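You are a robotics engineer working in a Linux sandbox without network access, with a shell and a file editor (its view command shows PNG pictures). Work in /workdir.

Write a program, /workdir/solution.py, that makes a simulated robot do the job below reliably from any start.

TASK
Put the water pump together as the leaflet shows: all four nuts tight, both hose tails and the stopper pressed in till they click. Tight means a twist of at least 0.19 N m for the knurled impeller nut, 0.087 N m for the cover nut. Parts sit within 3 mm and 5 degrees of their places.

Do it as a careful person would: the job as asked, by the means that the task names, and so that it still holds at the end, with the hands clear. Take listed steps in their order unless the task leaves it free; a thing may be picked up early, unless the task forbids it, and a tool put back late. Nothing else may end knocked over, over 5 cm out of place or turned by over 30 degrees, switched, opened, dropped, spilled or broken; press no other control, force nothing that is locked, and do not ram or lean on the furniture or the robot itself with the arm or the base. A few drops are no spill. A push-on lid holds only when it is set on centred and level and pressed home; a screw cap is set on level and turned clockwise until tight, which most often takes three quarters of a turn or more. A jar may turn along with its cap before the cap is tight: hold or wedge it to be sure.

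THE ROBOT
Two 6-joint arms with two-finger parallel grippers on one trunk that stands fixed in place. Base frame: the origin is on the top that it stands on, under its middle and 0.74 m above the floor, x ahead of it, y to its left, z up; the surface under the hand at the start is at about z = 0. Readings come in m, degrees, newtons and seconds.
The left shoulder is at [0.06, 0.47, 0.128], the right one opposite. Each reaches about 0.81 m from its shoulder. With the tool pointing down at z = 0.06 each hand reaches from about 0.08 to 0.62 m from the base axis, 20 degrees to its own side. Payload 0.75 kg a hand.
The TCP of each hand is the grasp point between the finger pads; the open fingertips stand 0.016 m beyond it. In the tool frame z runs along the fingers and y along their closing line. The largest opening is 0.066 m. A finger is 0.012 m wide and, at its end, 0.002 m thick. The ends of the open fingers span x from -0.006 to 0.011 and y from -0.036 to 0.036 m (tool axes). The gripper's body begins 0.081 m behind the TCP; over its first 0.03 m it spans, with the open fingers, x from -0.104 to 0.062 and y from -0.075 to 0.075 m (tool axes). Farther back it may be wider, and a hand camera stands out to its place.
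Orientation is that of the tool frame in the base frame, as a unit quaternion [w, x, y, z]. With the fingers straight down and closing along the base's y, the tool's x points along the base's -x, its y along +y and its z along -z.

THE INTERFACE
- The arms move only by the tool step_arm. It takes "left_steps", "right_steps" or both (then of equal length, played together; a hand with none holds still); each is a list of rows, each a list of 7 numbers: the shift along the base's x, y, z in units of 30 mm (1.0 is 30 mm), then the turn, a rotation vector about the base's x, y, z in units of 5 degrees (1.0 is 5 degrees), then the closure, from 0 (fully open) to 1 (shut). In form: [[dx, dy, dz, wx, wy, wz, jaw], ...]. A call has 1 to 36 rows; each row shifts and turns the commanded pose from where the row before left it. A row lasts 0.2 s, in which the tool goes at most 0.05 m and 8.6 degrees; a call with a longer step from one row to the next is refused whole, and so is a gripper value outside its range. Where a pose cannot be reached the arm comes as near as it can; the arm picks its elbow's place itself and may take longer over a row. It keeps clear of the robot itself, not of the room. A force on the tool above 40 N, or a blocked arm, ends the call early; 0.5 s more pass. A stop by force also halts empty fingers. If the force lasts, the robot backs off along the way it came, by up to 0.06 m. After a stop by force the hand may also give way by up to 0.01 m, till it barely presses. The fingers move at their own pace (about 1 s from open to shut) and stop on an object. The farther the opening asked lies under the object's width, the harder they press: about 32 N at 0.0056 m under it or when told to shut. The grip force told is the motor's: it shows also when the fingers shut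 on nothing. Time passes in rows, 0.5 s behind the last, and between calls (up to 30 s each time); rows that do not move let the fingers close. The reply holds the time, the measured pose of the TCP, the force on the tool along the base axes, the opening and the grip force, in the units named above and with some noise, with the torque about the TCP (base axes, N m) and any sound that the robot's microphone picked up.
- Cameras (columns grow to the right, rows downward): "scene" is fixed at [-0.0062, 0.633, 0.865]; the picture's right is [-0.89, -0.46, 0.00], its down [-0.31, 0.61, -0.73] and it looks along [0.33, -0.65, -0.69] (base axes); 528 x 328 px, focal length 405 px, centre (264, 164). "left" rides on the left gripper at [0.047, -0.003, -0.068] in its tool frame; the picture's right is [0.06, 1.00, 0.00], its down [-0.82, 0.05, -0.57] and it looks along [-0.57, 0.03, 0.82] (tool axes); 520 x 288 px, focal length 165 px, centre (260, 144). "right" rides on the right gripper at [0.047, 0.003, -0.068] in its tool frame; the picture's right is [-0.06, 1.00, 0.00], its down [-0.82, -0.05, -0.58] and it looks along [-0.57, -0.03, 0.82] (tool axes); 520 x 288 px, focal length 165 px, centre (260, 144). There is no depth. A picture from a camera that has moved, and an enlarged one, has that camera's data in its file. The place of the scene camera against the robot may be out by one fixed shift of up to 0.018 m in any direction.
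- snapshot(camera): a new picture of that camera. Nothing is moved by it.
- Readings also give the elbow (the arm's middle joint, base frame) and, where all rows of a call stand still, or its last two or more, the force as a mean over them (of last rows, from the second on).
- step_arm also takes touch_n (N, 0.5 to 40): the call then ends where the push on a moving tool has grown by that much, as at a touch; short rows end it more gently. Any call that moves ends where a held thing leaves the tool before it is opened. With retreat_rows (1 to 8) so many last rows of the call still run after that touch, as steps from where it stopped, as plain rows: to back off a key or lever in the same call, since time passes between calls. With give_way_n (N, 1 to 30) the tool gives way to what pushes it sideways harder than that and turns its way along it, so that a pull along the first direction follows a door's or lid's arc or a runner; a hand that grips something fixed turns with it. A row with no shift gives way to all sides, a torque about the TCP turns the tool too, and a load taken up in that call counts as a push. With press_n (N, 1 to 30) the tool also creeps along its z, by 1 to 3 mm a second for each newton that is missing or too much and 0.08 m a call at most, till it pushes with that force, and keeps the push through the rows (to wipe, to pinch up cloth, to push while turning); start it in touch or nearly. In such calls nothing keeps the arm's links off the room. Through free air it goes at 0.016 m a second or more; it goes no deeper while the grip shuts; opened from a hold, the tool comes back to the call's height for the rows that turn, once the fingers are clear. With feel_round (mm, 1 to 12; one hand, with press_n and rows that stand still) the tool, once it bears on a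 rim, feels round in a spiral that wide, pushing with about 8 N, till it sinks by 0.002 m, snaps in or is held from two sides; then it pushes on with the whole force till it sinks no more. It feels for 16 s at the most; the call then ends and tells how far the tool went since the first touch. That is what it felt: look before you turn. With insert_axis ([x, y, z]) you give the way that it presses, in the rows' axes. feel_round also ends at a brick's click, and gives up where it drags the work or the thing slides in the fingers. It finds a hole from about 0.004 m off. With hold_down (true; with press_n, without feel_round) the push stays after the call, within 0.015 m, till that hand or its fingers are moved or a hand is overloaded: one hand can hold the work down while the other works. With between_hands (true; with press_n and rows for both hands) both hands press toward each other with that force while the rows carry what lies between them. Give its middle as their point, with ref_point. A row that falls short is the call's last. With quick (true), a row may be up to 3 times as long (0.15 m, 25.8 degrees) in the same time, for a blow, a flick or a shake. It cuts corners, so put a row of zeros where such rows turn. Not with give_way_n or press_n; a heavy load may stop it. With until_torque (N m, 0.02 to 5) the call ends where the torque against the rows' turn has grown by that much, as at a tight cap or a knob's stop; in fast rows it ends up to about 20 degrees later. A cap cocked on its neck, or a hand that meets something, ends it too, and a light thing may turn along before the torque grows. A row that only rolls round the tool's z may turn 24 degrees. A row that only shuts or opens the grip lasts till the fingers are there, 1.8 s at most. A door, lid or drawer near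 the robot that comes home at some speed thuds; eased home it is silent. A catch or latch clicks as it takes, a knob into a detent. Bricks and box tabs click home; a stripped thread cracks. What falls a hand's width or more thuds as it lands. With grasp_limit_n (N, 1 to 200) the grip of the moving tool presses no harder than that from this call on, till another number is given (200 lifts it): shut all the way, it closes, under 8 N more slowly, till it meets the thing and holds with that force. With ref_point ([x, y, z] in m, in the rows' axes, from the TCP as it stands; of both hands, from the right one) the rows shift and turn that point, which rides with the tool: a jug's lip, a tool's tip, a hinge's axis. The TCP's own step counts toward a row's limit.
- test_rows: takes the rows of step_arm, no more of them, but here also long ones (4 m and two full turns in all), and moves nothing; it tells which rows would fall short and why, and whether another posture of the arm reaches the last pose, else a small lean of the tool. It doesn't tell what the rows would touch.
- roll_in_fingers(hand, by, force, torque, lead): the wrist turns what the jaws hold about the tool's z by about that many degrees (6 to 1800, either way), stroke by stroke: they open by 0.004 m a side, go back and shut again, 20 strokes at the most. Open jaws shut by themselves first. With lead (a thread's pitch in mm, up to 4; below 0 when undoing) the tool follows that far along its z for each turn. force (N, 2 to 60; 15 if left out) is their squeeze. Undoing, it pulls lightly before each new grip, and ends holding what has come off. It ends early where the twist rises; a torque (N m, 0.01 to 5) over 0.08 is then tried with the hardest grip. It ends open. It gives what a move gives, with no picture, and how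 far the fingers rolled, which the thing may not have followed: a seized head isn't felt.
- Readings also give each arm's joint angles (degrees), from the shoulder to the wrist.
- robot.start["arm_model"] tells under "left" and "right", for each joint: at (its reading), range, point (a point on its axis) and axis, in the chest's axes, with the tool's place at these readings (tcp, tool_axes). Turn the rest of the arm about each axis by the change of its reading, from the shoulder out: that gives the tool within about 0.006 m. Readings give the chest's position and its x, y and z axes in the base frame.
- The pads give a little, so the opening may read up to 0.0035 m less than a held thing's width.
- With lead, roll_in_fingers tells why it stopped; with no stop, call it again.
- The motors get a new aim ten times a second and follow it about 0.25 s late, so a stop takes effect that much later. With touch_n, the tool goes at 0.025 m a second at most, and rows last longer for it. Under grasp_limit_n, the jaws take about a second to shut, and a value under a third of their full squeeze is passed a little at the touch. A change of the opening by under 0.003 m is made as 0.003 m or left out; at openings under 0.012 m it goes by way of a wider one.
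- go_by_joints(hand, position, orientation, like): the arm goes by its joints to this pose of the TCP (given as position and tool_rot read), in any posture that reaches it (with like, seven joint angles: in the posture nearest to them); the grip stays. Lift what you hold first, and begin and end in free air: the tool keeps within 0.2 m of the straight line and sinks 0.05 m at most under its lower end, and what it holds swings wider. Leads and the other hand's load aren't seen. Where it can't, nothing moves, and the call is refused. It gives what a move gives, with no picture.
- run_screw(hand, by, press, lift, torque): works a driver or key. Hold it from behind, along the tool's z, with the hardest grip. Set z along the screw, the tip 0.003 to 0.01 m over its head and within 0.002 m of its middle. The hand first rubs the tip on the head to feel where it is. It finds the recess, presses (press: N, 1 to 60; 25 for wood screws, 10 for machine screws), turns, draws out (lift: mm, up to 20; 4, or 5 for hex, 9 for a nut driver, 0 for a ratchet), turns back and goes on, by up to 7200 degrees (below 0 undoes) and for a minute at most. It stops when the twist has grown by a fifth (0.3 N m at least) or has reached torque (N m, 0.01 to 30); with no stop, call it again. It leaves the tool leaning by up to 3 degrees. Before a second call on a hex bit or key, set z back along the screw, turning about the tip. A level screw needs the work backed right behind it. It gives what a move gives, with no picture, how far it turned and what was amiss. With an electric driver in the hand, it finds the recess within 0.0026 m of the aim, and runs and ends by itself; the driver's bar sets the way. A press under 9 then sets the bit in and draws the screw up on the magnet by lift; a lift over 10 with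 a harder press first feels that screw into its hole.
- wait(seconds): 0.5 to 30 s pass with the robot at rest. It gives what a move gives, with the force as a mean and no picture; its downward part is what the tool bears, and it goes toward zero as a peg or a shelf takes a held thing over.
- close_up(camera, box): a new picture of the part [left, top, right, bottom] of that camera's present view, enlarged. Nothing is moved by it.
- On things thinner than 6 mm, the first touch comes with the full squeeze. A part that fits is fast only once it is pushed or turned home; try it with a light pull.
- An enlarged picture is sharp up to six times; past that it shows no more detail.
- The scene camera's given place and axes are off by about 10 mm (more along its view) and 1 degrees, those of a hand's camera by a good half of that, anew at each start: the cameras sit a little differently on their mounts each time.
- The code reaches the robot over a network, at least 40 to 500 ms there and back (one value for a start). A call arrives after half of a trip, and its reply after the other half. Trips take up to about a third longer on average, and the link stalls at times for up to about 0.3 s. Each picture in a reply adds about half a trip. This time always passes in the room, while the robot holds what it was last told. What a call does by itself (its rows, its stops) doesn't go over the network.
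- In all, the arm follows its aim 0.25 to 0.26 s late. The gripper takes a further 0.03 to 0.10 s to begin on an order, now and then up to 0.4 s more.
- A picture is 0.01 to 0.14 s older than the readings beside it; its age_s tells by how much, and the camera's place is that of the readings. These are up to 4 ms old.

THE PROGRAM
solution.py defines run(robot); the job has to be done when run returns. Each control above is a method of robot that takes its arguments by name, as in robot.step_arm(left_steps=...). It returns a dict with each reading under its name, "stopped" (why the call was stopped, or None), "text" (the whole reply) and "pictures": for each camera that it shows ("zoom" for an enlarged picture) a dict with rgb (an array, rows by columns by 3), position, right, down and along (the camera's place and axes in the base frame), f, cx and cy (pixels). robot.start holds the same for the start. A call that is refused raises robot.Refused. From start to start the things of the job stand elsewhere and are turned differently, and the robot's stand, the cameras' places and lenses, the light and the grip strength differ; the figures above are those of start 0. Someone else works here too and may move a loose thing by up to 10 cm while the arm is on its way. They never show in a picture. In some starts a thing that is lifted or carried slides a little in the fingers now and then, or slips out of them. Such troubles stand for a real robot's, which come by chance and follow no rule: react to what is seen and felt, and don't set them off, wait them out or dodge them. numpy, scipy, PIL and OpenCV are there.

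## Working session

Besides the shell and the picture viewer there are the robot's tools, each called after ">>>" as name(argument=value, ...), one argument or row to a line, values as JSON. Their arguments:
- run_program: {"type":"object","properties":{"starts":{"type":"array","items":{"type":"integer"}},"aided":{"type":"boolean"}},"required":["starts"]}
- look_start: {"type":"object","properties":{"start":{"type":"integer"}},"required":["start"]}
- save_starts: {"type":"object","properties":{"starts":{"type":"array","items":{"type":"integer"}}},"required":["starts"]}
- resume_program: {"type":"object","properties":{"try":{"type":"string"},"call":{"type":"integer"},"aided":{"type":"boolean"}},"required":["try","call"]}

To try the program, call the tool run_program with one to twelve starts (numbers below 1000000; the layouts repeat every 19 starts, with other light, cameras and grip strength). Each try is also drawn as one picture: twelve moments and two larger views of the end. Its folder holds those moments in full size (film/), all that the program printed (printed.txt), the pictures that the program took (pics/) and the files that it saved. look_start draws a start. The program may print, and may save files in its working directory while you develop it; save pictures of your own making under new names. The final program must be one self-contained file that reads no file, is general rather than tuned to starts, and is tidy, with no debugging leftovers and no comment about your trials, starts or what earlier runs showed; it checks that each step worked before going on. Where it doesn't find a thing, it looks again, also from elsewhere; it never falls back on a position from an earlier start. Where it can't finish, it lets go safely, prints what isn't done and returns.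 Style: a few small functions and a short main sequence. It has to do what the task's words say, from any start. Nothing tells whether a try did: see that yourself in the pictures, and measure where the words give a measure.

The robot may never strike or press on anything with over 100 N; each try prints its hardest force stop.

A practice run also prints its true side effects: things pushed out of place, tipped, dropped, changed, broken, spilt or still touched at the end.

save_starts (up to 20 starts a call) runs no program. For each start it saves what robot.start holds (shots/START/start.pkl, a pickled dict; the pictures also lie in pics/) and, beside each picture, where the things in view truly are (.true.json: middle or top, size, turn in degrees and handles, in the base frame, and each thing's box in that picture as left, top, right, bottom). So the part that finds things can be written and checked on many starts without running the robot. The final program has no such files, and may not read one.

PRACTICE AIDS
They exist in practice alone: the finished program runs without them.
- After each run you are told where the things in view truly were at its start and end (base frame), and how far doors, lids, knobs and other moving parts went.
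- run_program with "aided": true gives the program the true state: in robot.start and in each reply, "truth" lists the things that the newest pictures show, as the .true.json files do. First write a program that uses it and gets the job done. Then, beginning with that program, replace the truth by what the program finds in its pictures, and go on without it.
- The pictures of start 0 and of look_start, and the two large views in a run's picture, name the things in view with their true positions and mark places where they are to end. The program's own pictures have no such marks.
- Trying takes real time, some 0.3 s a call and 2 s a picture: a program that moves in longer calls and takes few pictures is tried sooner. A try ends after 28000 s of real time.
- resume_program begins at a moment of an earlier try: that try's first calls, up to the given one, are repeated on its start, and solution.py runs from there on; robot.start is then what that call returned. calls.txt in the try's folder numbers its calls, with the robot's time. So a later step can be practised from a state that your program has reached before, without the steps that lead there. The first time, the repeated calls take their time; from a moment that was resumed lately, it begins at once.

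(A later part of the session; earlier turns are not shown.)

```bash
cd /workdir; ls; md5sum solution.py; wc src/*; cat src/g_handle.py
```

```text
dev
pics
runs
shots
solution.py
src
start0
tab.py
636184c57b0b9039337ece4356223a88  solution.py
  141   688  5119 src/a_geom.py
  253  2247 15386 src/b_fit.py
  160  1660  9970 src/c_parts.py
  224  1376 11687 src/d_arm.py
  113   837  6675 src/e_plan.py
  379  2810 21952 src/f_look.py
  428  2981 21770 src/g_handle.py
   79   284  2829 src/h_main.py
 1777 12883 95388 total

# ---------------------------------------------------------------- choosing a grip

STANDOFF, LIFT, PLAY, TOPPLE = 0.045, 0.035, 0.005, 60
Way = namedtuple("Way", "arm approach grip opening spot")


def access(bench, thing, poses, grips, gape, offsets):
    """Rates each arm and grip on the part at each pose, with the hand lifted and drawn back by each of the offsets."""
    T, widths = poses[None] @ grips[:, None], np.minimum(thing.span(grips) + gape, FULL_OPENING)
    lean, skew = angle(T[..., :3, 2], -UP), np.abs(T[..., 2, 1])
    merits = np.array([np.where((lean < 78) & (skew < 0.45), -(lean / 40) ** 2 - 8 * skew, -np.inf)] * 2)
    for (arm, merit), (lift, back), width in product(zip(bench.arms, merits), offsets, set(widths)):
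        free = (merit > -np.inf) & (widths == width)[:, None]
        merit[free] += bench.merit(arm, rise(lift) @ T[free] @ rise(-back), width, [thing], thing.lever)
    return merits


def at_rest(bench, thing, T, grips, gape):
    """For each arm, grip and symmetry: how well the part can be taken from pose T, or laid there."""
    height = bench.floor(carry(T, thing.shape.fixed[0])).min()
    poses = rise(-height * (height < 0.005)) @ T @ thing.symmetries()
    return access(bench, thing, poses, grips, gape, [(0, 0), (0, STANDOFF / 2), (0, STANDOFF), (LIFT, 0)])


def at_seat(bench, thing, grips):
    """For each arm, grip and spin: how well the part can be put on."""
    merits = access(bench, thing, thing.place @ thing.spins, grips, 0.004, [(thing.let_go * MM, 0), ((thing.entry + 30) * MM, 0)])
    lean, gaze = (angle(T[:, :3, 2], -UP)[:, None] for T in (grips, grips @ bench.arms[0].lens))
    return merits - np.where((lean > thing.lean + 1) | (gaze > thing.gaze), np.inf, (lean / 45) ** 3)


def free_places(bench, thing):
    """Free places of the board and the table, by chance; every other one lies between the arms."""
    places = carry(bench.site, RNG.permutation(bench.ground)[:8000] * [1, 1, 0])
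    places = places[(places[:, 0] > 0.11) & (np.abs(places[:, 1]) < 0.5)]
    places = places[bench.clearance(places + 0.025 * UP, [thing]) > min(thing.shape.radius + 0.02, 0.066)]
    shared = places[np.argsort(np.max([norm(places - arm.shoulder, axis=1) for arm in bench.arms], 0))]
    return np.reshape(list(zip(shared[:300:1 if thing.shape is COVER else 4], places)), (-1, 3))


def free_spots(bench, thing):
    """Chance poses in which the part may rest. Only the cover may lie across the board's edge, which tips it.

    A flat part that lies on its head cannot be swung all the way round. It is let go at a slant, to topple onto its foot."""
    (site, middle, half), foot = bench.board, 0.87 * thing.shape.radius
    for place in free_places(bench, thing):
        local = (carry(inv(site), place) - middle)[:2]
        over_edge, axis = max(zip(np.abs(local) - half[:2], (0, 1)))
        if abs(over_edge) > (0.01 if thing.shape is COVER else foot):
            slope = np.degrees(BOARD_TOP / (foot + over_edge)) if 0 < over_edge < foot else 0
            tilt = RNG.choice([TOPPLE, TOPPLE, 180] if thing.on_its_head else thing.tilts)
            T = pose(turn=slope * np.sign(local[axis]) * np.cross(UP, site[:3, axis]))
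            T = T @ spin(RNG.uniform(0, 360)) @ pose(turn=[0, tilt, 0]) @ pose(-thing.shape.middle)
            height = BOARD_TOP * (over_edge < 0) + LIFT * (tilt == TOPPLE) - carry(T, thing.shape.fixed[0])[:, 2].min()
            yield pose(place + height * UP) @ T


def ways_to_take(bench, thing):
    """The merits of all grips on the part where it lies, with the fingers' gape and slew that its corner allows."""
    best = None
    for rank, (gape, slew) in enumerate([(12, 0), (12, 15), (12, -15), (8, 0), (14, 28), (14, -28), (5, 0)]):
        grips, cost = thing.grips(slew)
        merits = at_rest(bench, thing, thing.T, grips, gape * MM) - cost[:, None] - rank / 2
        if best is None or merits.max() > best[0].max():
            best = merits, gape * MM, slew
        if merits.max() > -8 or thing.shape is COVER:
            break
    return best


def plan(bench, thing, whim):
    """The best way to take the part, if there is any; with a spot to lay it on, if that is the better way to its seat."""
    (grips, cost), (take, gape, slew) = thing.grips(), ways_to_take(bench, thing)
    seats = at_seat(bench, thing, grips)
    takes, gives = take.max(2) + whim * RNG.normal(size=len(cost)), seats.max(2)
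    options, useful = [((takes + gives).max(), takes + gives, None)], np.maximum(takes, gives).max(0) > -np.inf
    for T in free_spots(bench, thing):
        if options[0][0] > -14 or sum(option[0] > -25 for option in options) > 10:
            break
        there = np.full(take.shape, -np.inf)
        there[:, useful] = at_rest(bench, thing, T, grips[useful], 0.012)
        first, second = takes + there.max(2), (there.max(2) - cost + gives.clip(gives.max(1, keepdims=True) - 16)).max(initial=-60)
        unsteady = abs(angle(T[:3, 2], UP) - thing.tilts[0]) > 1
        options.append((second + first.max() / 3 - 4 * unsteady, first, T @ thing.symmetries()[there.argmax(2)]))
    best, merit, spots = max(options, key=itemgetter(0))
    if best == -np.inf:
        return None
    arm, k = np.unravel_index(merit.argmax(), merit.shape)
    thing.T, thing.seat = thing.T @ thing.symmetries()[take[arm, k].argmax()], thing.seat @ thing.spins[seats[arm, k].argmax()]
    return Way(bench.arms[arm], thing.grips(slew)[0][k], grips[k], thing.span(grips[k]) + gape, None if spots is None else spots[arm, k])


# ---------------------------------------------------------------- picking and placing

def sight(bench, arm, thing, spread, tries):
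    """The thing's pose in a close-up from where the hand is, and the share of its edges that were found."""
    view = look(bench, arm, thing, margin=1.5 * spread[0] * MM + 0.002)
    if thing is arm.held:
        thing.T = arm.hand @ arm.hold
    reach = view.f * spread[0] * MM / norm(thing.middle - view.T[:3, 3])
    reaches, rolls = [r for r in (24, 16, 10) if r < 2 * reach] + [6, 4, 3], thing.shape.rolls
    T, share = max((best_fit([view], thing.shape, thing.T @ spin(a), spread, tries=tries // len(rolls), reaches=reaches)
                    for a in rolls), key=itemgetter(1))
    return T, share * (thing.mounted or thing is arm.held or likeness(view, thing.shape, T)[0] > 0.35)


def locate(bench, arm, thing, spread):
    """Looks where exactly the thing is, and seeks it more widely if it shows poorly there. The pump moves as one."""
    T, share = sight(bench, arm, thing, spread, 24)
    if share < 0.45:
        wider = sight(bench, arm, thing, 3 * spread, 72)
        T, share = wider if wider[1] > share + 0.08 or share < 0.38 else (T, share)
    if share < 0.38:
        raise Failed(f"the {thing.name} is not where it should be")
    if thing.period <= 15:
        T = pose((T - thing.T)[:3, 3]) @ aligned(thing.T, T[:3, 2])
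    change = T @ inv(thing.T)
    for moved in [t for t in [bench.motor, *bench.things] if t.mounted] if thing.mounted else [thing]:
        moved.T = change @ moved.T


def locate_base(bench, arm, thing, spread=doubt(3, 0.7, 0.3, 1)):
    """Looks where the part's seat is. The cover shows better than the studs, but has some play on them."""
    locate(bench, arm, thing.landmark or thing.base, spread)
    if thing.landmark:
        T, share = sight(bench, arm, thing.base, doubt(1.2, 0.1, 0.05, 0.3), 16)
        thing.base.T = T if share > 0.55 else thing.base.T


def check_hold(bench, arm, spread=doubt(3, 2, 5, 3)):
    """Sees how the part sits in the fingers."""
    thing = arm.held
    if not arm.holding:
        raise Failed(f"the {thing.name} is not in the fingers")
    thing.T = arm.hand @ arm.hold
    locate(bench, arm, thing, spread)
    arm.hold = inv(arm.hand) @ thing.T


def pick(bench, thing, way):
    """Takes the part, after two looks on the way there, and lifts it. A grip that fails is shunned from then on."""
    arm, way.arm.adrift = way.arm, True
    arm.open(way.opening)
    bench.go(arm, thing.T @ way.approach @ rise(-STANDOFF))
    locate(bench, arm, thing, doubt(5, 3, 3, 5))
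    bench.balked.append(thing.T @ way.approach)
    arm.arrive(thing.T @ way.approach @ rise(-0.02), within=(arm.width - thing.span(way.grip)) / 4 / MM, depth=4)
    locate(bench, arm, thing, doubt(3, 2, 2, 2))
    arm.arrive(thing.T @ way.approach, within=0.7, depth=1)
    arm.shut(thing.force)
    arm.held, arm.hold, arm.source = thing, inv(arm.hand) @ thing.T @ way.approach @ inv(way.grip), arm.hand
    arm.glide(rise(LIFT) @ arm.hand, 5)
    check_hold(bench, arm)
    bench.balked.pop()


def touch_down(arm, way, beyond=3.5):
    """Lowers the hand onto what should lie so many mm below, with a light push, or till it is well beyond that."""
    level = arm.hand[2, 3] / MM - way
    for push, force in zip((way - 1, 3, 2, 2, 2, 2, 2), (9, 9, 9, 6, 5, 4, 3)):
        arm.sink(push)
        if arm.hand[2, 3] / MM < level - beyond or arm.force[2] > force:
            break


def release(arm):
    """Lets go, and draws the hand up and a little back."""
    thing = arm.held
    thing.T = arm.hand @ arm.hold
    arm.relax()
    arm.open(thing.span(inv(arm.hold)) + (0.004 if thing.let_go else 0.007))
    arm.held = None
    arm.glide(rise(0.025) @ arm.hand @ rise(-0.005), 5)


def set_down(bench, arm, T):
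    """Lays the held part on the table, with the hand at pose T."""
    bench.go(arm, rise(LIFT) @ T)
    arm.arrive(rise(0.005) @ T, within=3, depth=2.5)
    touch_down(arm, gap(T, arm.hand)[2])
    release(arm)


def rake(bench, thing):
    """Pushes a part along the floor with the shut fingers, out of a corner in which no hand can take it."""
    heading, lean, roll = np.array(list(product(range(0, 360, 20), (10, 20, 30, 40), range(0, 360, 20)))).T
    poses, behind, options = pose(thing.middle) @ leaning(heading, lean, roll), thing.shape.radius + 0.009, []
    for arm in bench.arms:
        tips = poses[np.argsort(bench.merit(arm, poses, 0, [thing]))[-60:]]
        for course in ray(np.arange(0, 360, 10)):
            start, end, goal = pose(-behind * course) @ tips, pose(0.05 * course) @ tips, thing.middle + [(0.05 + behind) * course]
            merit = sum(bench.merit(arm, T, 0, [thing]) for T in (rise(LIFT) @ start, start, tips, end))
            options.append((merit.max() + 100 * bench.clearance(goal, [thing])[0], arm, start[merit.argmax()], end[merit.argmax()]))
    merit, arm, start, end = max(options, key=itemgetter(0))
    if merit > -np.inf:
        arm.open(0)
        bench.go(arm, rise(LIFT) @ start)
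        arm.arrive(start)
        arm.glide(end, 2)


def fetch(bench, thing, whim):
    """Gets the part into a hand that can put it on."""
    for _ in range(5):
        way, settles = plan(bench, thing, whim), thing.on_its_head or thing.shape is COVER
        if way is None:
            rake(bench, thing)
            raise Failed(f"no hand can take the {thing.name}")
        pick(bench, thing, way)
        if way.spot is None:
            return way.arm
        set_down(bench, way.arm, way.spot @ inv(way.arm.hold))
        if settles:
            thing.lose()
            find_again(bench, thing, way.spot[:3, 3])
    raise Failed(f"the {thing.name} does not come to lie well")


def line_up(bench, arm, thing):
    """Brings the held part over its seat, and looks at both. The cover hides the motor, which is seen from beside it."""
    def over(height):
        return thing.place @ rise((thing.entry + height) * MM) @ inv(arm.hold)
    if thing.shape is COVER:
        aside = pose(ray(np.arange(0, 360, 20)) * 0.11) @ over(35)
        seen = carry(inv(aside @ arm.lens), [thing.base.middle])[:, 0]
        aside = aside[(bench.merit(arm, aside, arm.width) > -np.inf) & (np.abs(seen[:, 1] / seen[:, 2]) < 0.5)]
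        bench.go(arm, min(aside, key=lambda T: norm(T[:3, 3] - arm.shoulder)))
        locate_base(bench, arm, thing, doubt(3, 0.3, 0.15, 1))
    bench.go(arm, over(30))
    arm.glide(over(15))
    check_hold(bench, arm)
    if thing.shape is not COVER:
        locate_base(bench, arm, thing)


def probe(bench, arm, thing, shift):
    """Sets the held part down lightly, so many mm off where its seat seems to be; tells whether it went in."""
    slope = arm.rates(arm.hold)[1, :3]
    hover = pose((shift + 4 * slope / slope[2]) * MM) @ thing.place @ rise(thing.entry * MM)
    arm.arrive(hover @ inv(arm.hold), arm.hold, 0.3, 1.8)
    touch_down(arm, gap(thing.place, arm.hand @ arm.hold)[2] - thing.entry, thing.bite + 1)
    if gap(thing.place, arm.hand @ arm.hold)[2] < thing.entry - thing.bite:
        check_hold(bench, arm, doubt(1, 1, 3, 2))
    off = gap(thing.place, arm.hand @ arm.hold)
    return off[2] < thing.entry - thing.bite and norm(off[:2] - shift[:2]) < 4


def put_on(bench, arm, thing):
    """Threads the held part onto its seat, as far as it goes with a light push, and lets go.

    A camera tells depth poorly, so the tries are spread along its line of sight."""
    for tries, depth in enumerate([-0.5, -1.5, 0.5, 1.5, -2.5, 0, 1, -1, 2.5, -2, 0.5, 2, -3, 3.5, -1] * 2):
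        if tries % 5 == 0:
            line_up(bench, arm, thing)
        way = (arm.hand @ arm.hold)[:3, 3] - (arm.hand @ arm.lens)[:3, 3]
        way = way / norm(way) * [1, 1, 0]
        if probe(bench, arm, thing, depth * way * norm(way) ** 2 + RNG.normal(size=3) * [1, 1, 0] * min(tries / 15, 0.6)):
            for level in [*np.arange(thing.entry - 10, thing.let_go + 1, -9), thing.let_go - 1]:
                goal = thing.place @ rise(level * MM) @ inv(arm.hold)
                goal[:2, 3] = arm.hand[:2, 3]
                if gap(goal, arm.hand)[2] > 3 and arm.glide(goal, 3)[2] < -4:
                    break
            thing.mounted = True
            return release(arm)
        arm.glide(thing.place @ rise((thing.entry + 15) * MM) @ inv(arm.hold), 3)
    raise Failed(f"the {thing.name} does not go on")


# ---------------------------------------------------------------- making fast

def see_on_seat(bench, arm, thing):
    """Looks how a part that was put on stands over its seat; it may be cocked."""
    view = look(bench, arm, thing, thing.place @ rise(thing.entry * MM / 2), thing.entry * MM / 3 + 0.003)
    T, share = max((fit([view], thing.shape, thing.place @ rise(h * MM) @ spin(a), doubt(0.7, 2, 1.5, 4), reaches=(10, 6, 4, 3))
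                    for h in np.arange(-1, thing.entry + 3, 1.5) for a in thing.shape.rolls), key=itemgetter(1))
    for _ in range(3):
        if share < 0.6:
            T, share = best_fit([view], thing.shape, T, doubt(1.5, 2, 8, 4), tries=25, reaches=(10, 6, 4, 3))
    if share < 0.5 or norm(gap(thing.place, T)[:2]) > 6:
        raise Failed(f"the {thing.name} is not on the pump")
    thing.T = T


def inspect(bench, thing):
    """Takes a slanting look at a part that was put on. If it shows from no side, it has come off."""
    for whim in (0, 2, 3, 4):
        arm = take_view(bench, carry(thing.place, thing.shape.middle), 0.15, whim, slant=45)
        with suppress(Failed):
            locate_base(bench, arm, thing)
            return see_on_seat(bench, arm, thing)
    thing.mounted = False
    raise Failed(f"the {thing.name} is not on the pump")


def close_in(bench, arm, thing, hand):
    """Brings the hand, given in the part's frame, over a part that was put on. Gives its pose for the part when home."""
    bench.go(arm, thing.place @ rise(thing.height * MM + 0.03) @ hand @ rise(-0.015))
    locate_base(bench, arm, thing)
    arm.arrive(thing.place @ rise(thing.height * MM + 0.015) @ hand @ rise(-0.015), depth=4)
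    with suppress(Failed):
        see_on_seat(bench, arm, thing)
    return pose((thing.middle - carry(thing.place, thing.shape.middle)) * [1, 1, 0]) @ thing.place @ hand


def stroke_plan(bench, nut):
    """The arm, the hand's pose on the nut in the middle of a stroke, and the stroke's angle that turn it best.

    A stretched arm sways; where that cannot be helped, it grips deeper."""
    rolls, options = np.arange(0, 360, 4), []
    for arm, (heading, lean) in product(bench.arms, [(0, 0), *product(range(0, 360, 15), range(5, 26, 5))]):
        off_axis = arm.frames(arm.trim)[1][:3, 3] * [0.25, 0.25, 0]
        T = rise(nut.thread.height * MM) @ leaning(heading, lean, rolls) @ pose(off_axis + [0, 0, 0.003])
        stretch = (40 - arm.joints(nut.place @ T)[:, 2]).clip(0)
        T = rise(-stretch.clip(max=10) / 4 * MM) @ T
        merit = bench.merit(arm, nut.place @ T, nut.width + PLAY, [nut]) - stretch / 10
        for half in range(4, nut.thread.stroke // 8 + 1):
            worst = np.min([np.roll(merit, i) for i in range(-half, half + 1)], 0)
            options.append((worst.max() + 1.2 * half - lean / 5, arm, T[worst.argmax()], 8 * half))
    best = max(options, key=itemgetter(0))
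    if best[0] == -np.inf:
        raise Failed(f"no hand has room to turn the {nut.name}")
    return best[1:]


def turn(arm, nut, rows, force):
    """Plays rows that end with the nut in the fingers; gives the twist."""
    arm.play(rows, grasp_limit_n=force)
    if arm.width < 0.7 * nut.width:
        raise Failed(f"the fingers have slipped off the {nut.name}")
    return arm.twist


def creep(arm):
    """How far (mm) the hand has crept off its aim, across the fingers."""
    return abs(carry(inv(arm.hand), arm.hands(arm.aim)[0, :3, 3])[0]) / MM


def new_grip(arm, nut, back):
    """Rows that let go of the nut, roll back and shut again. A hand that has crept off it first comes at it anew."""
    if creep(arm) > 3:
        aim = arm.hands(arm.aim)[0]
        arm.open(nut.width + PLAY)
        arm.glide(rise(0.012) @ aim)
        arm.arrive(aim, within=0.7)
    return arm.jaw_row(nut.width + PLAY) + arm.level_rows() + arm.roll_rows(-back) + arm.jaw_row(0)


def tighten(arm, nut, stroke):
    """Turns the nut on in small steps with the hardest grip; tells whether three strokes have well passed its twist.

    What the fingers add by binding as they roll is taken off the reading. A stroke ends as they begin to skid."""
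    turned, firm = stroke, []
    while len(firm) < 20 and sum(firm[-4:]) < 3:
        rows, peak = new_grip(arm, nut, turned), 0
        for turned in range(8, stroke + 1, 8):
            share = (turn(arm, nut, rows + arm.roll_rows(8), 200) - (turned - 8) / 800) / nut.thread.twist
            rows, peak = [], max(peak, share)
            if share > 2.2 or peak > max(1.45, share + 0.4) or creep(arm) > 4:
                break
        firm.append(peak > 1.45)
    arm.play(arm.jaw_row(nut.width + PLAY) + arm.roll_rows(stroke / 2 - turned))
    return sum(firm[-4:]) >= 3


def screw(bench, nut):
    """Runs a nut that stands on its thread down by short strokes; tells whether it then got tight.

    Each stroke turns it a fifth more than the hand rolls, as the fingers square up its flats."""
    arm, middle, stroke = stroke_plan(bench, nut)
    arm.open(nut.width + 0.015)
    home = close_in(bench, arm, nut, middle)
    arm.open(nut.width + PLAY + 0.002)
    arm.arrive(home, within=0.7)
    arm.play(arm.roll_rows(stroke / 2))
    for left in range(int((nut.height + 1.2) / nut.thread.pitch * 360 / (1.2 * stroke)), 0, -1):
        twist = turn(arm, nut, new_grip(arm, nut, stroke) + arm.roll_rows(stroke), nut.thread.grip)
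        if left < 15 and (twist > 0.21 or creep(arm) > 3):
            break
    tight = tighten(arm, nut, stroke)
    arm.glide(rise(0.035) @ home, 5)
    return tight


def press_plan(bench, thing):
    """The arm, and the pose of its fingertips on the part, that press it most squarely."""
    top, opening = np.multiply(thing.top, MM)
    heading, lean = np.array(list(product(range(0, 360, 15), (0, 8, -8, 16, -16, 24, -24, 32, -32)))).T
    tips = rise(top) @ leaning(heading, lean) @ pose(np.outer(-2 * np.sign(lean), [MM, 0, 0]))
    merits = [sum(bench.merit(arm, thing.place @ rise(h) @ tips, opening, [thing, bench.motor]) for h in (0, thing.height * MM + 0.04))
              - np.abs(lean) / 4 for arm in bench.arms]
    if np.max(merits) == -np.inf:
        raise Failed(f"no hand has room to press the {thing.name}")
    which, best = np.unravel_index(np.argmax(merits), np.shape(merits))
    return bench.arms[which], tips[best]


def press(bench, thing):
    """Pushes a part home with the fingertips, giving way sideways; tells whether it clicked or the push was firm.

    A seal that has jammed askew on the shaft is pushed on its high side."""
    arm, tips = press_plan(bench, thing)
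    arm.open(thing.top[1] * MM)
    high_side = -0.012 * thing.T[:3, 2] * [1, 1, 0] * (thing.shape is SEAL and thing.height < 20)
    home = pose(high_side) @ close_in(bench, arm, thing, tips)
    aim, force, clicks = (thing.height + 4) * UP, np.zeros(3), arm.clicks
    arm.arrive(pose(aim * MM) @ home, within=0.8, depth=2.5)
    with suppress(HeldUp):
        while force[2] < thing.push and aim[2] > -50 and arm.clicks == clicks:
            aim += np.r_[0.12 * force[:2] * (force[2] > 10), -np.clip((thing.push + 2 - force[2]) / 3.5, 1.5, 6)]
            arm.glide(pose(aim * MM) @ home, 2)
            force = arm.force
    arm.glide(rise(thing.height * MM + 0.035) @ home, 3)
    return aim[2] > -50 or arm.clicks > clicks


def secure(bench, thing):
    """Screws or presses a part that was put on till it sits on its seat, and fast if it has to be."""
    fast = not (thing.thread or thing.tight_fit)
    for tries in range(5):
        inspect(bench, thing)
        if fast and thing.height < thing.slack + 0.3 * max(tries - 1, 0):
            for under in thing.bears_on:
                under.T = under.place
            return
        fast = (screw if thing.thread else press)(bench, thing)
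    raise Failed(f"the {thing.name} does not go home")
```

```bash
cd /workdir; cat src/h_main.py src/c_parts.py
```

```text
# ---------------------------------------------------------------- the job

def come_clear(bench, arm):
    """After a mishap: draws the hand up from what it is near, and lays what it still holds back, or else straight down."""
    arm.relax()
    if not arm.holding:
        if arm.held:
            arm.held.T, arm.held = arm.hand @ arm.hold, None
        arm.open(arm.width + 0.005)
    with suppress(Failed):
        for _ in range(5):
            if bench.room(arm, arm.hand, arm.width, load=True)[0] < 0.012:
                arm.glide(rise(0.015) @ arm.hand @ rise(-0.003), 3)
    if arm.held:
        with suppress(Failed, GiveUp):
            set_down(bench, arm, arm.source)
    if arm.held:
        for _ in range(80):
            if bench.room(arm, arm.hand, arm.width, load=True)[0] > 0.003 and arm.force[2] < 12:
                arm.sink(4)
        release(arm)


def clear_both(bench, troubles):
    for arm in bench.arms:
        with suppress(troubles):
            come_clear(bench, arm)


def prepare(bench, troubles):
    """Gets its bearings and finds the parts; after a mishap, begins anew."""
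    for attempt in range(3):
        try:
            get_bearings(bench, attempt)
            return survey(bench, attempt)
        except troubles as trouble:
            reason = trouble
            clear_both(bench, troubles)
    raise Failed(reason)


def install(bench, thing, troubles):
    """Fetches one part, puts it on and makes it fast; after a mishap, looks where it is and tries again."""
    near = bench.motor.middle
    for attempt in range(10):
        try:
            if not thing.mounted:
                if attempt in (4, 7):
                    survey(bench, whim=1)
                find_again(bench, thing, near)
                put_on(bench, fetch(bench, thing, whim=min(attempt / 3, 2)), thing)
            return secure(bench, thing)
        except troubles as trouble:
            reason, slipped = trouble, any(arm.held and not arm.holding for arm in bench.arms)
            clear_both(bench, troubles)
            if slipped and norm(gap(thing.place, thing.T)[:2]) < 10:
                thing.mounted = True
            if not thing.mounted and thing.T is not None:
                near = thing.middle
                thing.lose()
    raise Failed(reason)


def run(robot):
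    bench, troubles = Bench(robot), (Failed, robot.Refused, ValueError)
    to_do = list(bench.things)
    try:
        prepare(bench, troubles)
        while to_do:
            install(bench, to_do[0], troubles)
            to_do.pop(0)
    except (GiveUp, *troubles) as trouble:
        print(f"Stopped, as {trouble}. Not done: {', '.join(thing.name for thing in to_do)}.")
    for arm in bench.arms:
        with suppress(GiveUp, *troubles):
            come_clear(bench, arm)
            bench.park(arm)

# ---------------------------------------------------------------- the things of the job

STUDS = ray(np.array([0, 120, 240])) * 49
BOARD_TOP, FLANGE_TOP, FULL_OPENING = 0.012, 0.137, 0.066
PUMP_LEVELS = FLANGE_TOP + np.array([1, 10.4, 31]) * MM     # the two flanges and the studs' tops

MOTOR = Shape((0, 0, 0, "0 -12 blue, 58 -12 blue, 58 0 blue, 0 0"),
              (0, 0, 0, "5 0 any ~, 5 34.6 metal, 4 34.6 metal ~, 4 46 metal ~, 3 47 metal, 0 47"),
              *[(x, y, 0, "3 0 metal ~, 3 29 metal ~, 2 30 metal, 0 30") for x, y, _ in STUDS])
MOTOR_BODY = Shape((0, 0, 0, "0 -125 any, 56 -125 any, 56 -12 any, 0 -12"))
MOTOR_FOOT = Shape((0, 0, 4, "0 -125 black, 70 -125 black, 70 -113 black, 0 -113"))
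RING = Shape((0, 0, 0, "5.35 0 black, 15 0 black, 15 4.8 black, 13.15 4.8 white, 13.15 9 white, 5.35 9 any, 5.35 0 ~"))
SEAL = Shape((0, 0, 0, "5.3 0 black, 12 0 black, 12 4.5 any, 11 5 any ~, 11 10.8 any ~, 12 10.8 metal, 12 14 pale,"
                       "5.3 14 black, 5.3 0 ~"))
IMPELLER = Shape((0, 0, 0, "5.15 0 brass, 23.65 0 brass, 28.5 0 brass ~, 28.5 8.5 brass, 23.65 8.5 brass, 11 8.5 brass,"
                           "11 14 brass, 5.15 14 any, 5.15 0 ~"))
KNURLED = Shape((0, 0, 0, "4.15 0 metal, 12.8 0 metal, 12.8 11 metal, 4.15 11 any, 4.15 0 ~"))
GASKET = Shape((0, 0, 0, "35.6 0 red, 58 0 red, 58 3 red, 35.6 3 red, 35.6 0 ~"),
               *[(x, y, 0, "3.5 3.01 any ~, 3.4 3.01") for x, y, _ in STUDS])
COVER = Shape((0, 0, 0, "0 0 blue, 58 0 blue, 58 7.4 blue, 34.4 7.4 blue, 34.4 50 blue, 0 50"),
              *[(0, y, 0, "13.5 50 blue, 13.5 67.8 blue, 9.25 67.8 any, 9.25 52 ~") for y in (17.45, -17.45)],
              (24, 0, 0, "7.05 50 blue, 7.05 67.8 blue, 4.1 67.8 any, 4.1 52 ~"),
              *[(x, y, 0, "3.35 7.41 any ~, 3.25 7.41") for x, y, _ in STUDS])
NUT = Shape((0, 0, 6, "0 0 metal, 5.12 0 metal, 5.12 18.3 metal, 0 18.3"), (0, 0, 0, "3.15 -0.01 any, 3.2 -0.01 ~"),
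            (0, 0, 0, "3.2 18.31 any ~, 3.15 18.31"))
STOPPER = Shape((0, 0, 0, "0 0 yellow, 2.85 0 yellow, 4.05 1.5 yellow ~, 4.05 15.9 yellow, 7 15.9 yellow, 7 30 yellow, 0 30"))
STRAINER = Shape((0, 0, 0, "0 28 black, 8.8 28 black ~, 8.8 0 metal, 12.5 0 metal, 12.5 28.9 metal, 9 32 pale, 0 32"))
BLACK_TAIL, ORANGE_TAIL = (
    Shape((0, 0, 0, f"0 0 {p}, 7.9 0 {p}, 9.15 1.5 {p} ~, 9.15 16"), (0, 0, 8, f"0 16 {p}, 12.5 16 {p}, 12.5 26.1 {p}, 0 26.1"),
          (0, 0, 0, f"8.5 26.1 {p}, 7.15 34 {p} ~, 8.5 34 {p}, 7.15 42 {p} ~, 8.5 42 {p}, 7 50 {p}, 4.8 50 any, 0 50"))
    for p in ("black", "orange"))


# A nut's pitch, the grip's height over its seat (mm), the longest stroke, the grip to run it down (N), its twist when tight (N m).
Thread = namedtuple("Thread", "pitch height stroke grip twist")


class Thing:
    """A part of the pump. Lengths are in mm, and heights run along its own axis."""
    T = None            # its pose, once that is known
    mounted = False     # whether it is on the pump
    score = 0           # how sure its picture was
    tilts = [0]         # how its axis may stand when it is laid down
    fallen = False      # after a mishap, it may lie any way up and on other things
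    period = 15         # turned by this angle, it is the same
    two_ended = False   # either end may be up
    reach = 0           # how far from its axis it is gripped
    force = 200         # the hardest grip (N)
    lean = 30           # how far the hand may lean from its axis to put it on
    gaze = 180          # how far the camera may then look up from its axis, and still see its base
    lever = 0.7         # up to which lever (m) a shoulder bears it with ease
    landmark = None     # what shows where its base is, if that is hidden
    bears_on = ()       # what it takes down to the seat with it
    bite = 2.5          # sunk this far, it is surely on
    let_go = 0          # the height over its seat at which the fingers open
    top = None          # the height of the face to press on, and the opening for that
    tight_fit = False   # it has to be pressed home
    push = 33           # the force (N, as read) at which pressing ends if nothing clicks
    thread = None       # if it is a nut
    slack = 2.0         # how far over its seat it may seem to stand in the end

    def __init__(self, name, shape, base=None, seat=(0, 0, 0), entry=0, width=0, heights=(), **facts):
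        """Its seat is a place on its base; at the entry height over that, it first meets its shaft, stud or socket."""
        self.name, self.shape, self.base, self.seat = name, shape, base, pose(np.multiply(seat, MM))
        self.entry, self.width, self.heights = entry, width * MM, heights
        vars(self).update(facts)
        self.spins = spin(np.arange(0, 360, self.period))

    @property
    def middle(self):
        return carry(self.T, self.shape.middle)

    @property
    def place(self):
        return self.base.T @ self.seat

    @property
    def height(self):
        return gap(self.place, self.T)[2]

    @property
    def on_its_head(self):
        return 90 not in self.tilts and angle(self.T[:3, 2], UP) > 125

    def lose(self):
        self.T, self.score, self.fallen = None, 0, True

    def symmetries(self):
        flip = rise(2 * self.shape.middle[2]) @ pose(turn=[180, 0, 0])
        return np.concatenate([self.spins, self.spins @ flip]) if self.two_ended else self.spins

    def grips(self, slew=0):
        """Poses of the hand in the part's frame, and a cost for each. A deep grip is best; one by the ends is for need.

        With a slew, the fingers come at the part askew and straighten it as they shut."""
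        turns, flips = (range(0, self.period, 15), (0, 180)) if self.reach else (range(0, self.period, 180), [0])
        leans = range(-135, 136, 15) if self.period <= 15 else range(-45, 46, 15)
        turn, lean, height, depth, flip = np.array(list(product(turns, leans, self.heights, (4, 2, 0), flips)), float).T
        place = pose(np.c_[0 * turn, 0 * turn + self.reach, height] * MM, [slew, 0, 0])
        grips = spin(turn) @ place @ leaning(0, lean, flip) @ rise(depth * MM)
        end_on = (lean == flip / 3 - 30) * (self.lean > 30)     # the camera would not see how a slender part is tipped
        cost = (4 - depth) / 2 + np.abs(height - self.heights[0]) / 3 + 2 * end_on
        if self.period > 15:
            return grips, cost
        shifts = np.array([(0, 0, 3), (0, 0, 1.5), (0, 0, 0), (3, 0, 1.5), (-3, 0, 1.5)]) * MM
        return np.r_[grips, pose(self.shape.middle, [90 + slew / 2, 0, 0]) @ pose(shifts)], np.r_[cost, 2, 3, 4, 7, 7]

    def span(self, grips):
        """The part's width between the fingers in these grips."""
        return np.where(np.abs(grips[..., 2, 1]) > 0.7, 2 * self.shape.middle[2], self.width)


def pump_parts(motor):
    """The parts in the leaflet's order."""
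    gasket = Thing("gasket", GASKET, motor, (0, 0, 0), 30, 22.4, [1.2], period=120, reach=46.8, force=15, let_go=25.5, slack=30)
    cover = Thing("cover", COVER, motor, (0, 0, 3), 27, 62, [57.5, 60], period=360, lever=0.445, bears_on=[gasket], top=(67.8, 10))
    return [Thing("ceramic ring", RING, motor, (0, 0, 0), 47, 30, [5.5, 7, 2], top=(9, 14)),
            Thing("shaft seal", SEAL, motor, (0, 0, 9), 38, 24, [7, 9], tilts=(0, 90), top=(14, 14), tight_fit=True),
            Thing("impeller", IMPELLER, motor, (0, 0, 23), 24, 57, [5.5, 7], top=(14, 13)),
            Thing("impeller nut", KNURLED, motor, (0, 0, 37), 10, 26, [6, 8], tilts=(0, 90), two_ended=True, bite=0.7, let_go=8,
                  thread=Thread(1.25, 5, 40, 16, 0.19), slack=1.6),
            gasket, cover,
            *[Thing(f"cover nut {i + 1}", NUT, motor, stud + 10.4 * UP, 19.6, 11.5, [11, 13], tilts=(90, 0), two_ended=True,
                    landmark=cover, lean=65, let_go=6, thread=Thread(1, 16, 48, 200, 0.087), slack=0.9) for i, stud in enumerate(STUDS)],
            Thing("stopper", STOPPER, cover, (24, 0, 51.9), 15.9, 14, [23, 25], tilts=(90, 180), lean=65, let_go=5,
                  top=(30, 6), tight_fit=True, push=38),
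            *[Thing(f"{colour} hose tail", shape, cover, (0, y, 51.8), 16, 26, [21], tilts=(90, 0), lean=65, let_go=5,
                    top=(26.1, 19.5), tight_fit=True, push=38)
              for colour, shape, y in (("black", BLACK_TAIL, 17.45), ("orange", ORANGE_TAIL, -17.45))],
            Thing("strainer", STRAINER, cover, (0, 17.45, 77.9), 24, 25, [21, 17], tilts=(0, 90), lean=65, gaze=70, top=(32, 8))]


def finger_edges(width):
    """The edges of both fingers that their own camera sees against the table."""
    lines = []
    for side in (-1, 1):
        y = width / MM / 2
        lines += [[(4.9 + 0.207 * d, side * (y + 1.75 + 0.438 * d), -d) for d in (1, 22)],
                  [(-4.9 - 0.355 * d, side * (y - 0.07 + 0.1 * d), -d) for d in (1, 22)],
                  [(x, side * y, 0) for x in (-4.2, 4.2)]]
    return Shape(lines=lines)


def finger_planes(width):
    """Each finger, a little enlarged, as the planes that bound it (inside is negative)."""
    return [np.array([[0, 0, 1, -0.8 * MM], [1, 0, 0.21, -5.7 * MM], [-1, 0, 0.36, -5.7 * MM],
                      [0, -side, -0.1, width / 2 - 0.8 * MM], [0, side, 0.45, -width / 2 - 2.6 * MM]])
            for side in (-1, 1)]


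def hand_points(width):
    """Points on the hand, each with the room (last column) that it needs round it."""
    fingers = [(x * (4.9 + (0.207 if x > 0 else 0.355) * d), side * (width / MM / 2 + y), -d, d / 12)
               for d in (0, 5, 10, 16, 23, 31, 40, 55, 75) for x in (-1, 0, 1) for side in (-1, 1)
               for y in (0.1 * d, 1.75 + 0.44 * d)]
    body = product((-38, 0, 30), (-75, -38, 0, 38, 75), (-97, -130), [10])
    bracket = [(x, y, z, 10) for x, z in ((-68, -106), (-97, -106), (-105, -120), (-112, -137), (-75, -155)) for y in (-25, 0, 25)]
    camera = product([60], (-22, 22), (-79, -105), [10])
    return np.array([*fingers, *body, *bracket, *camera, (0, 0, -180, 45)]) * MM
```

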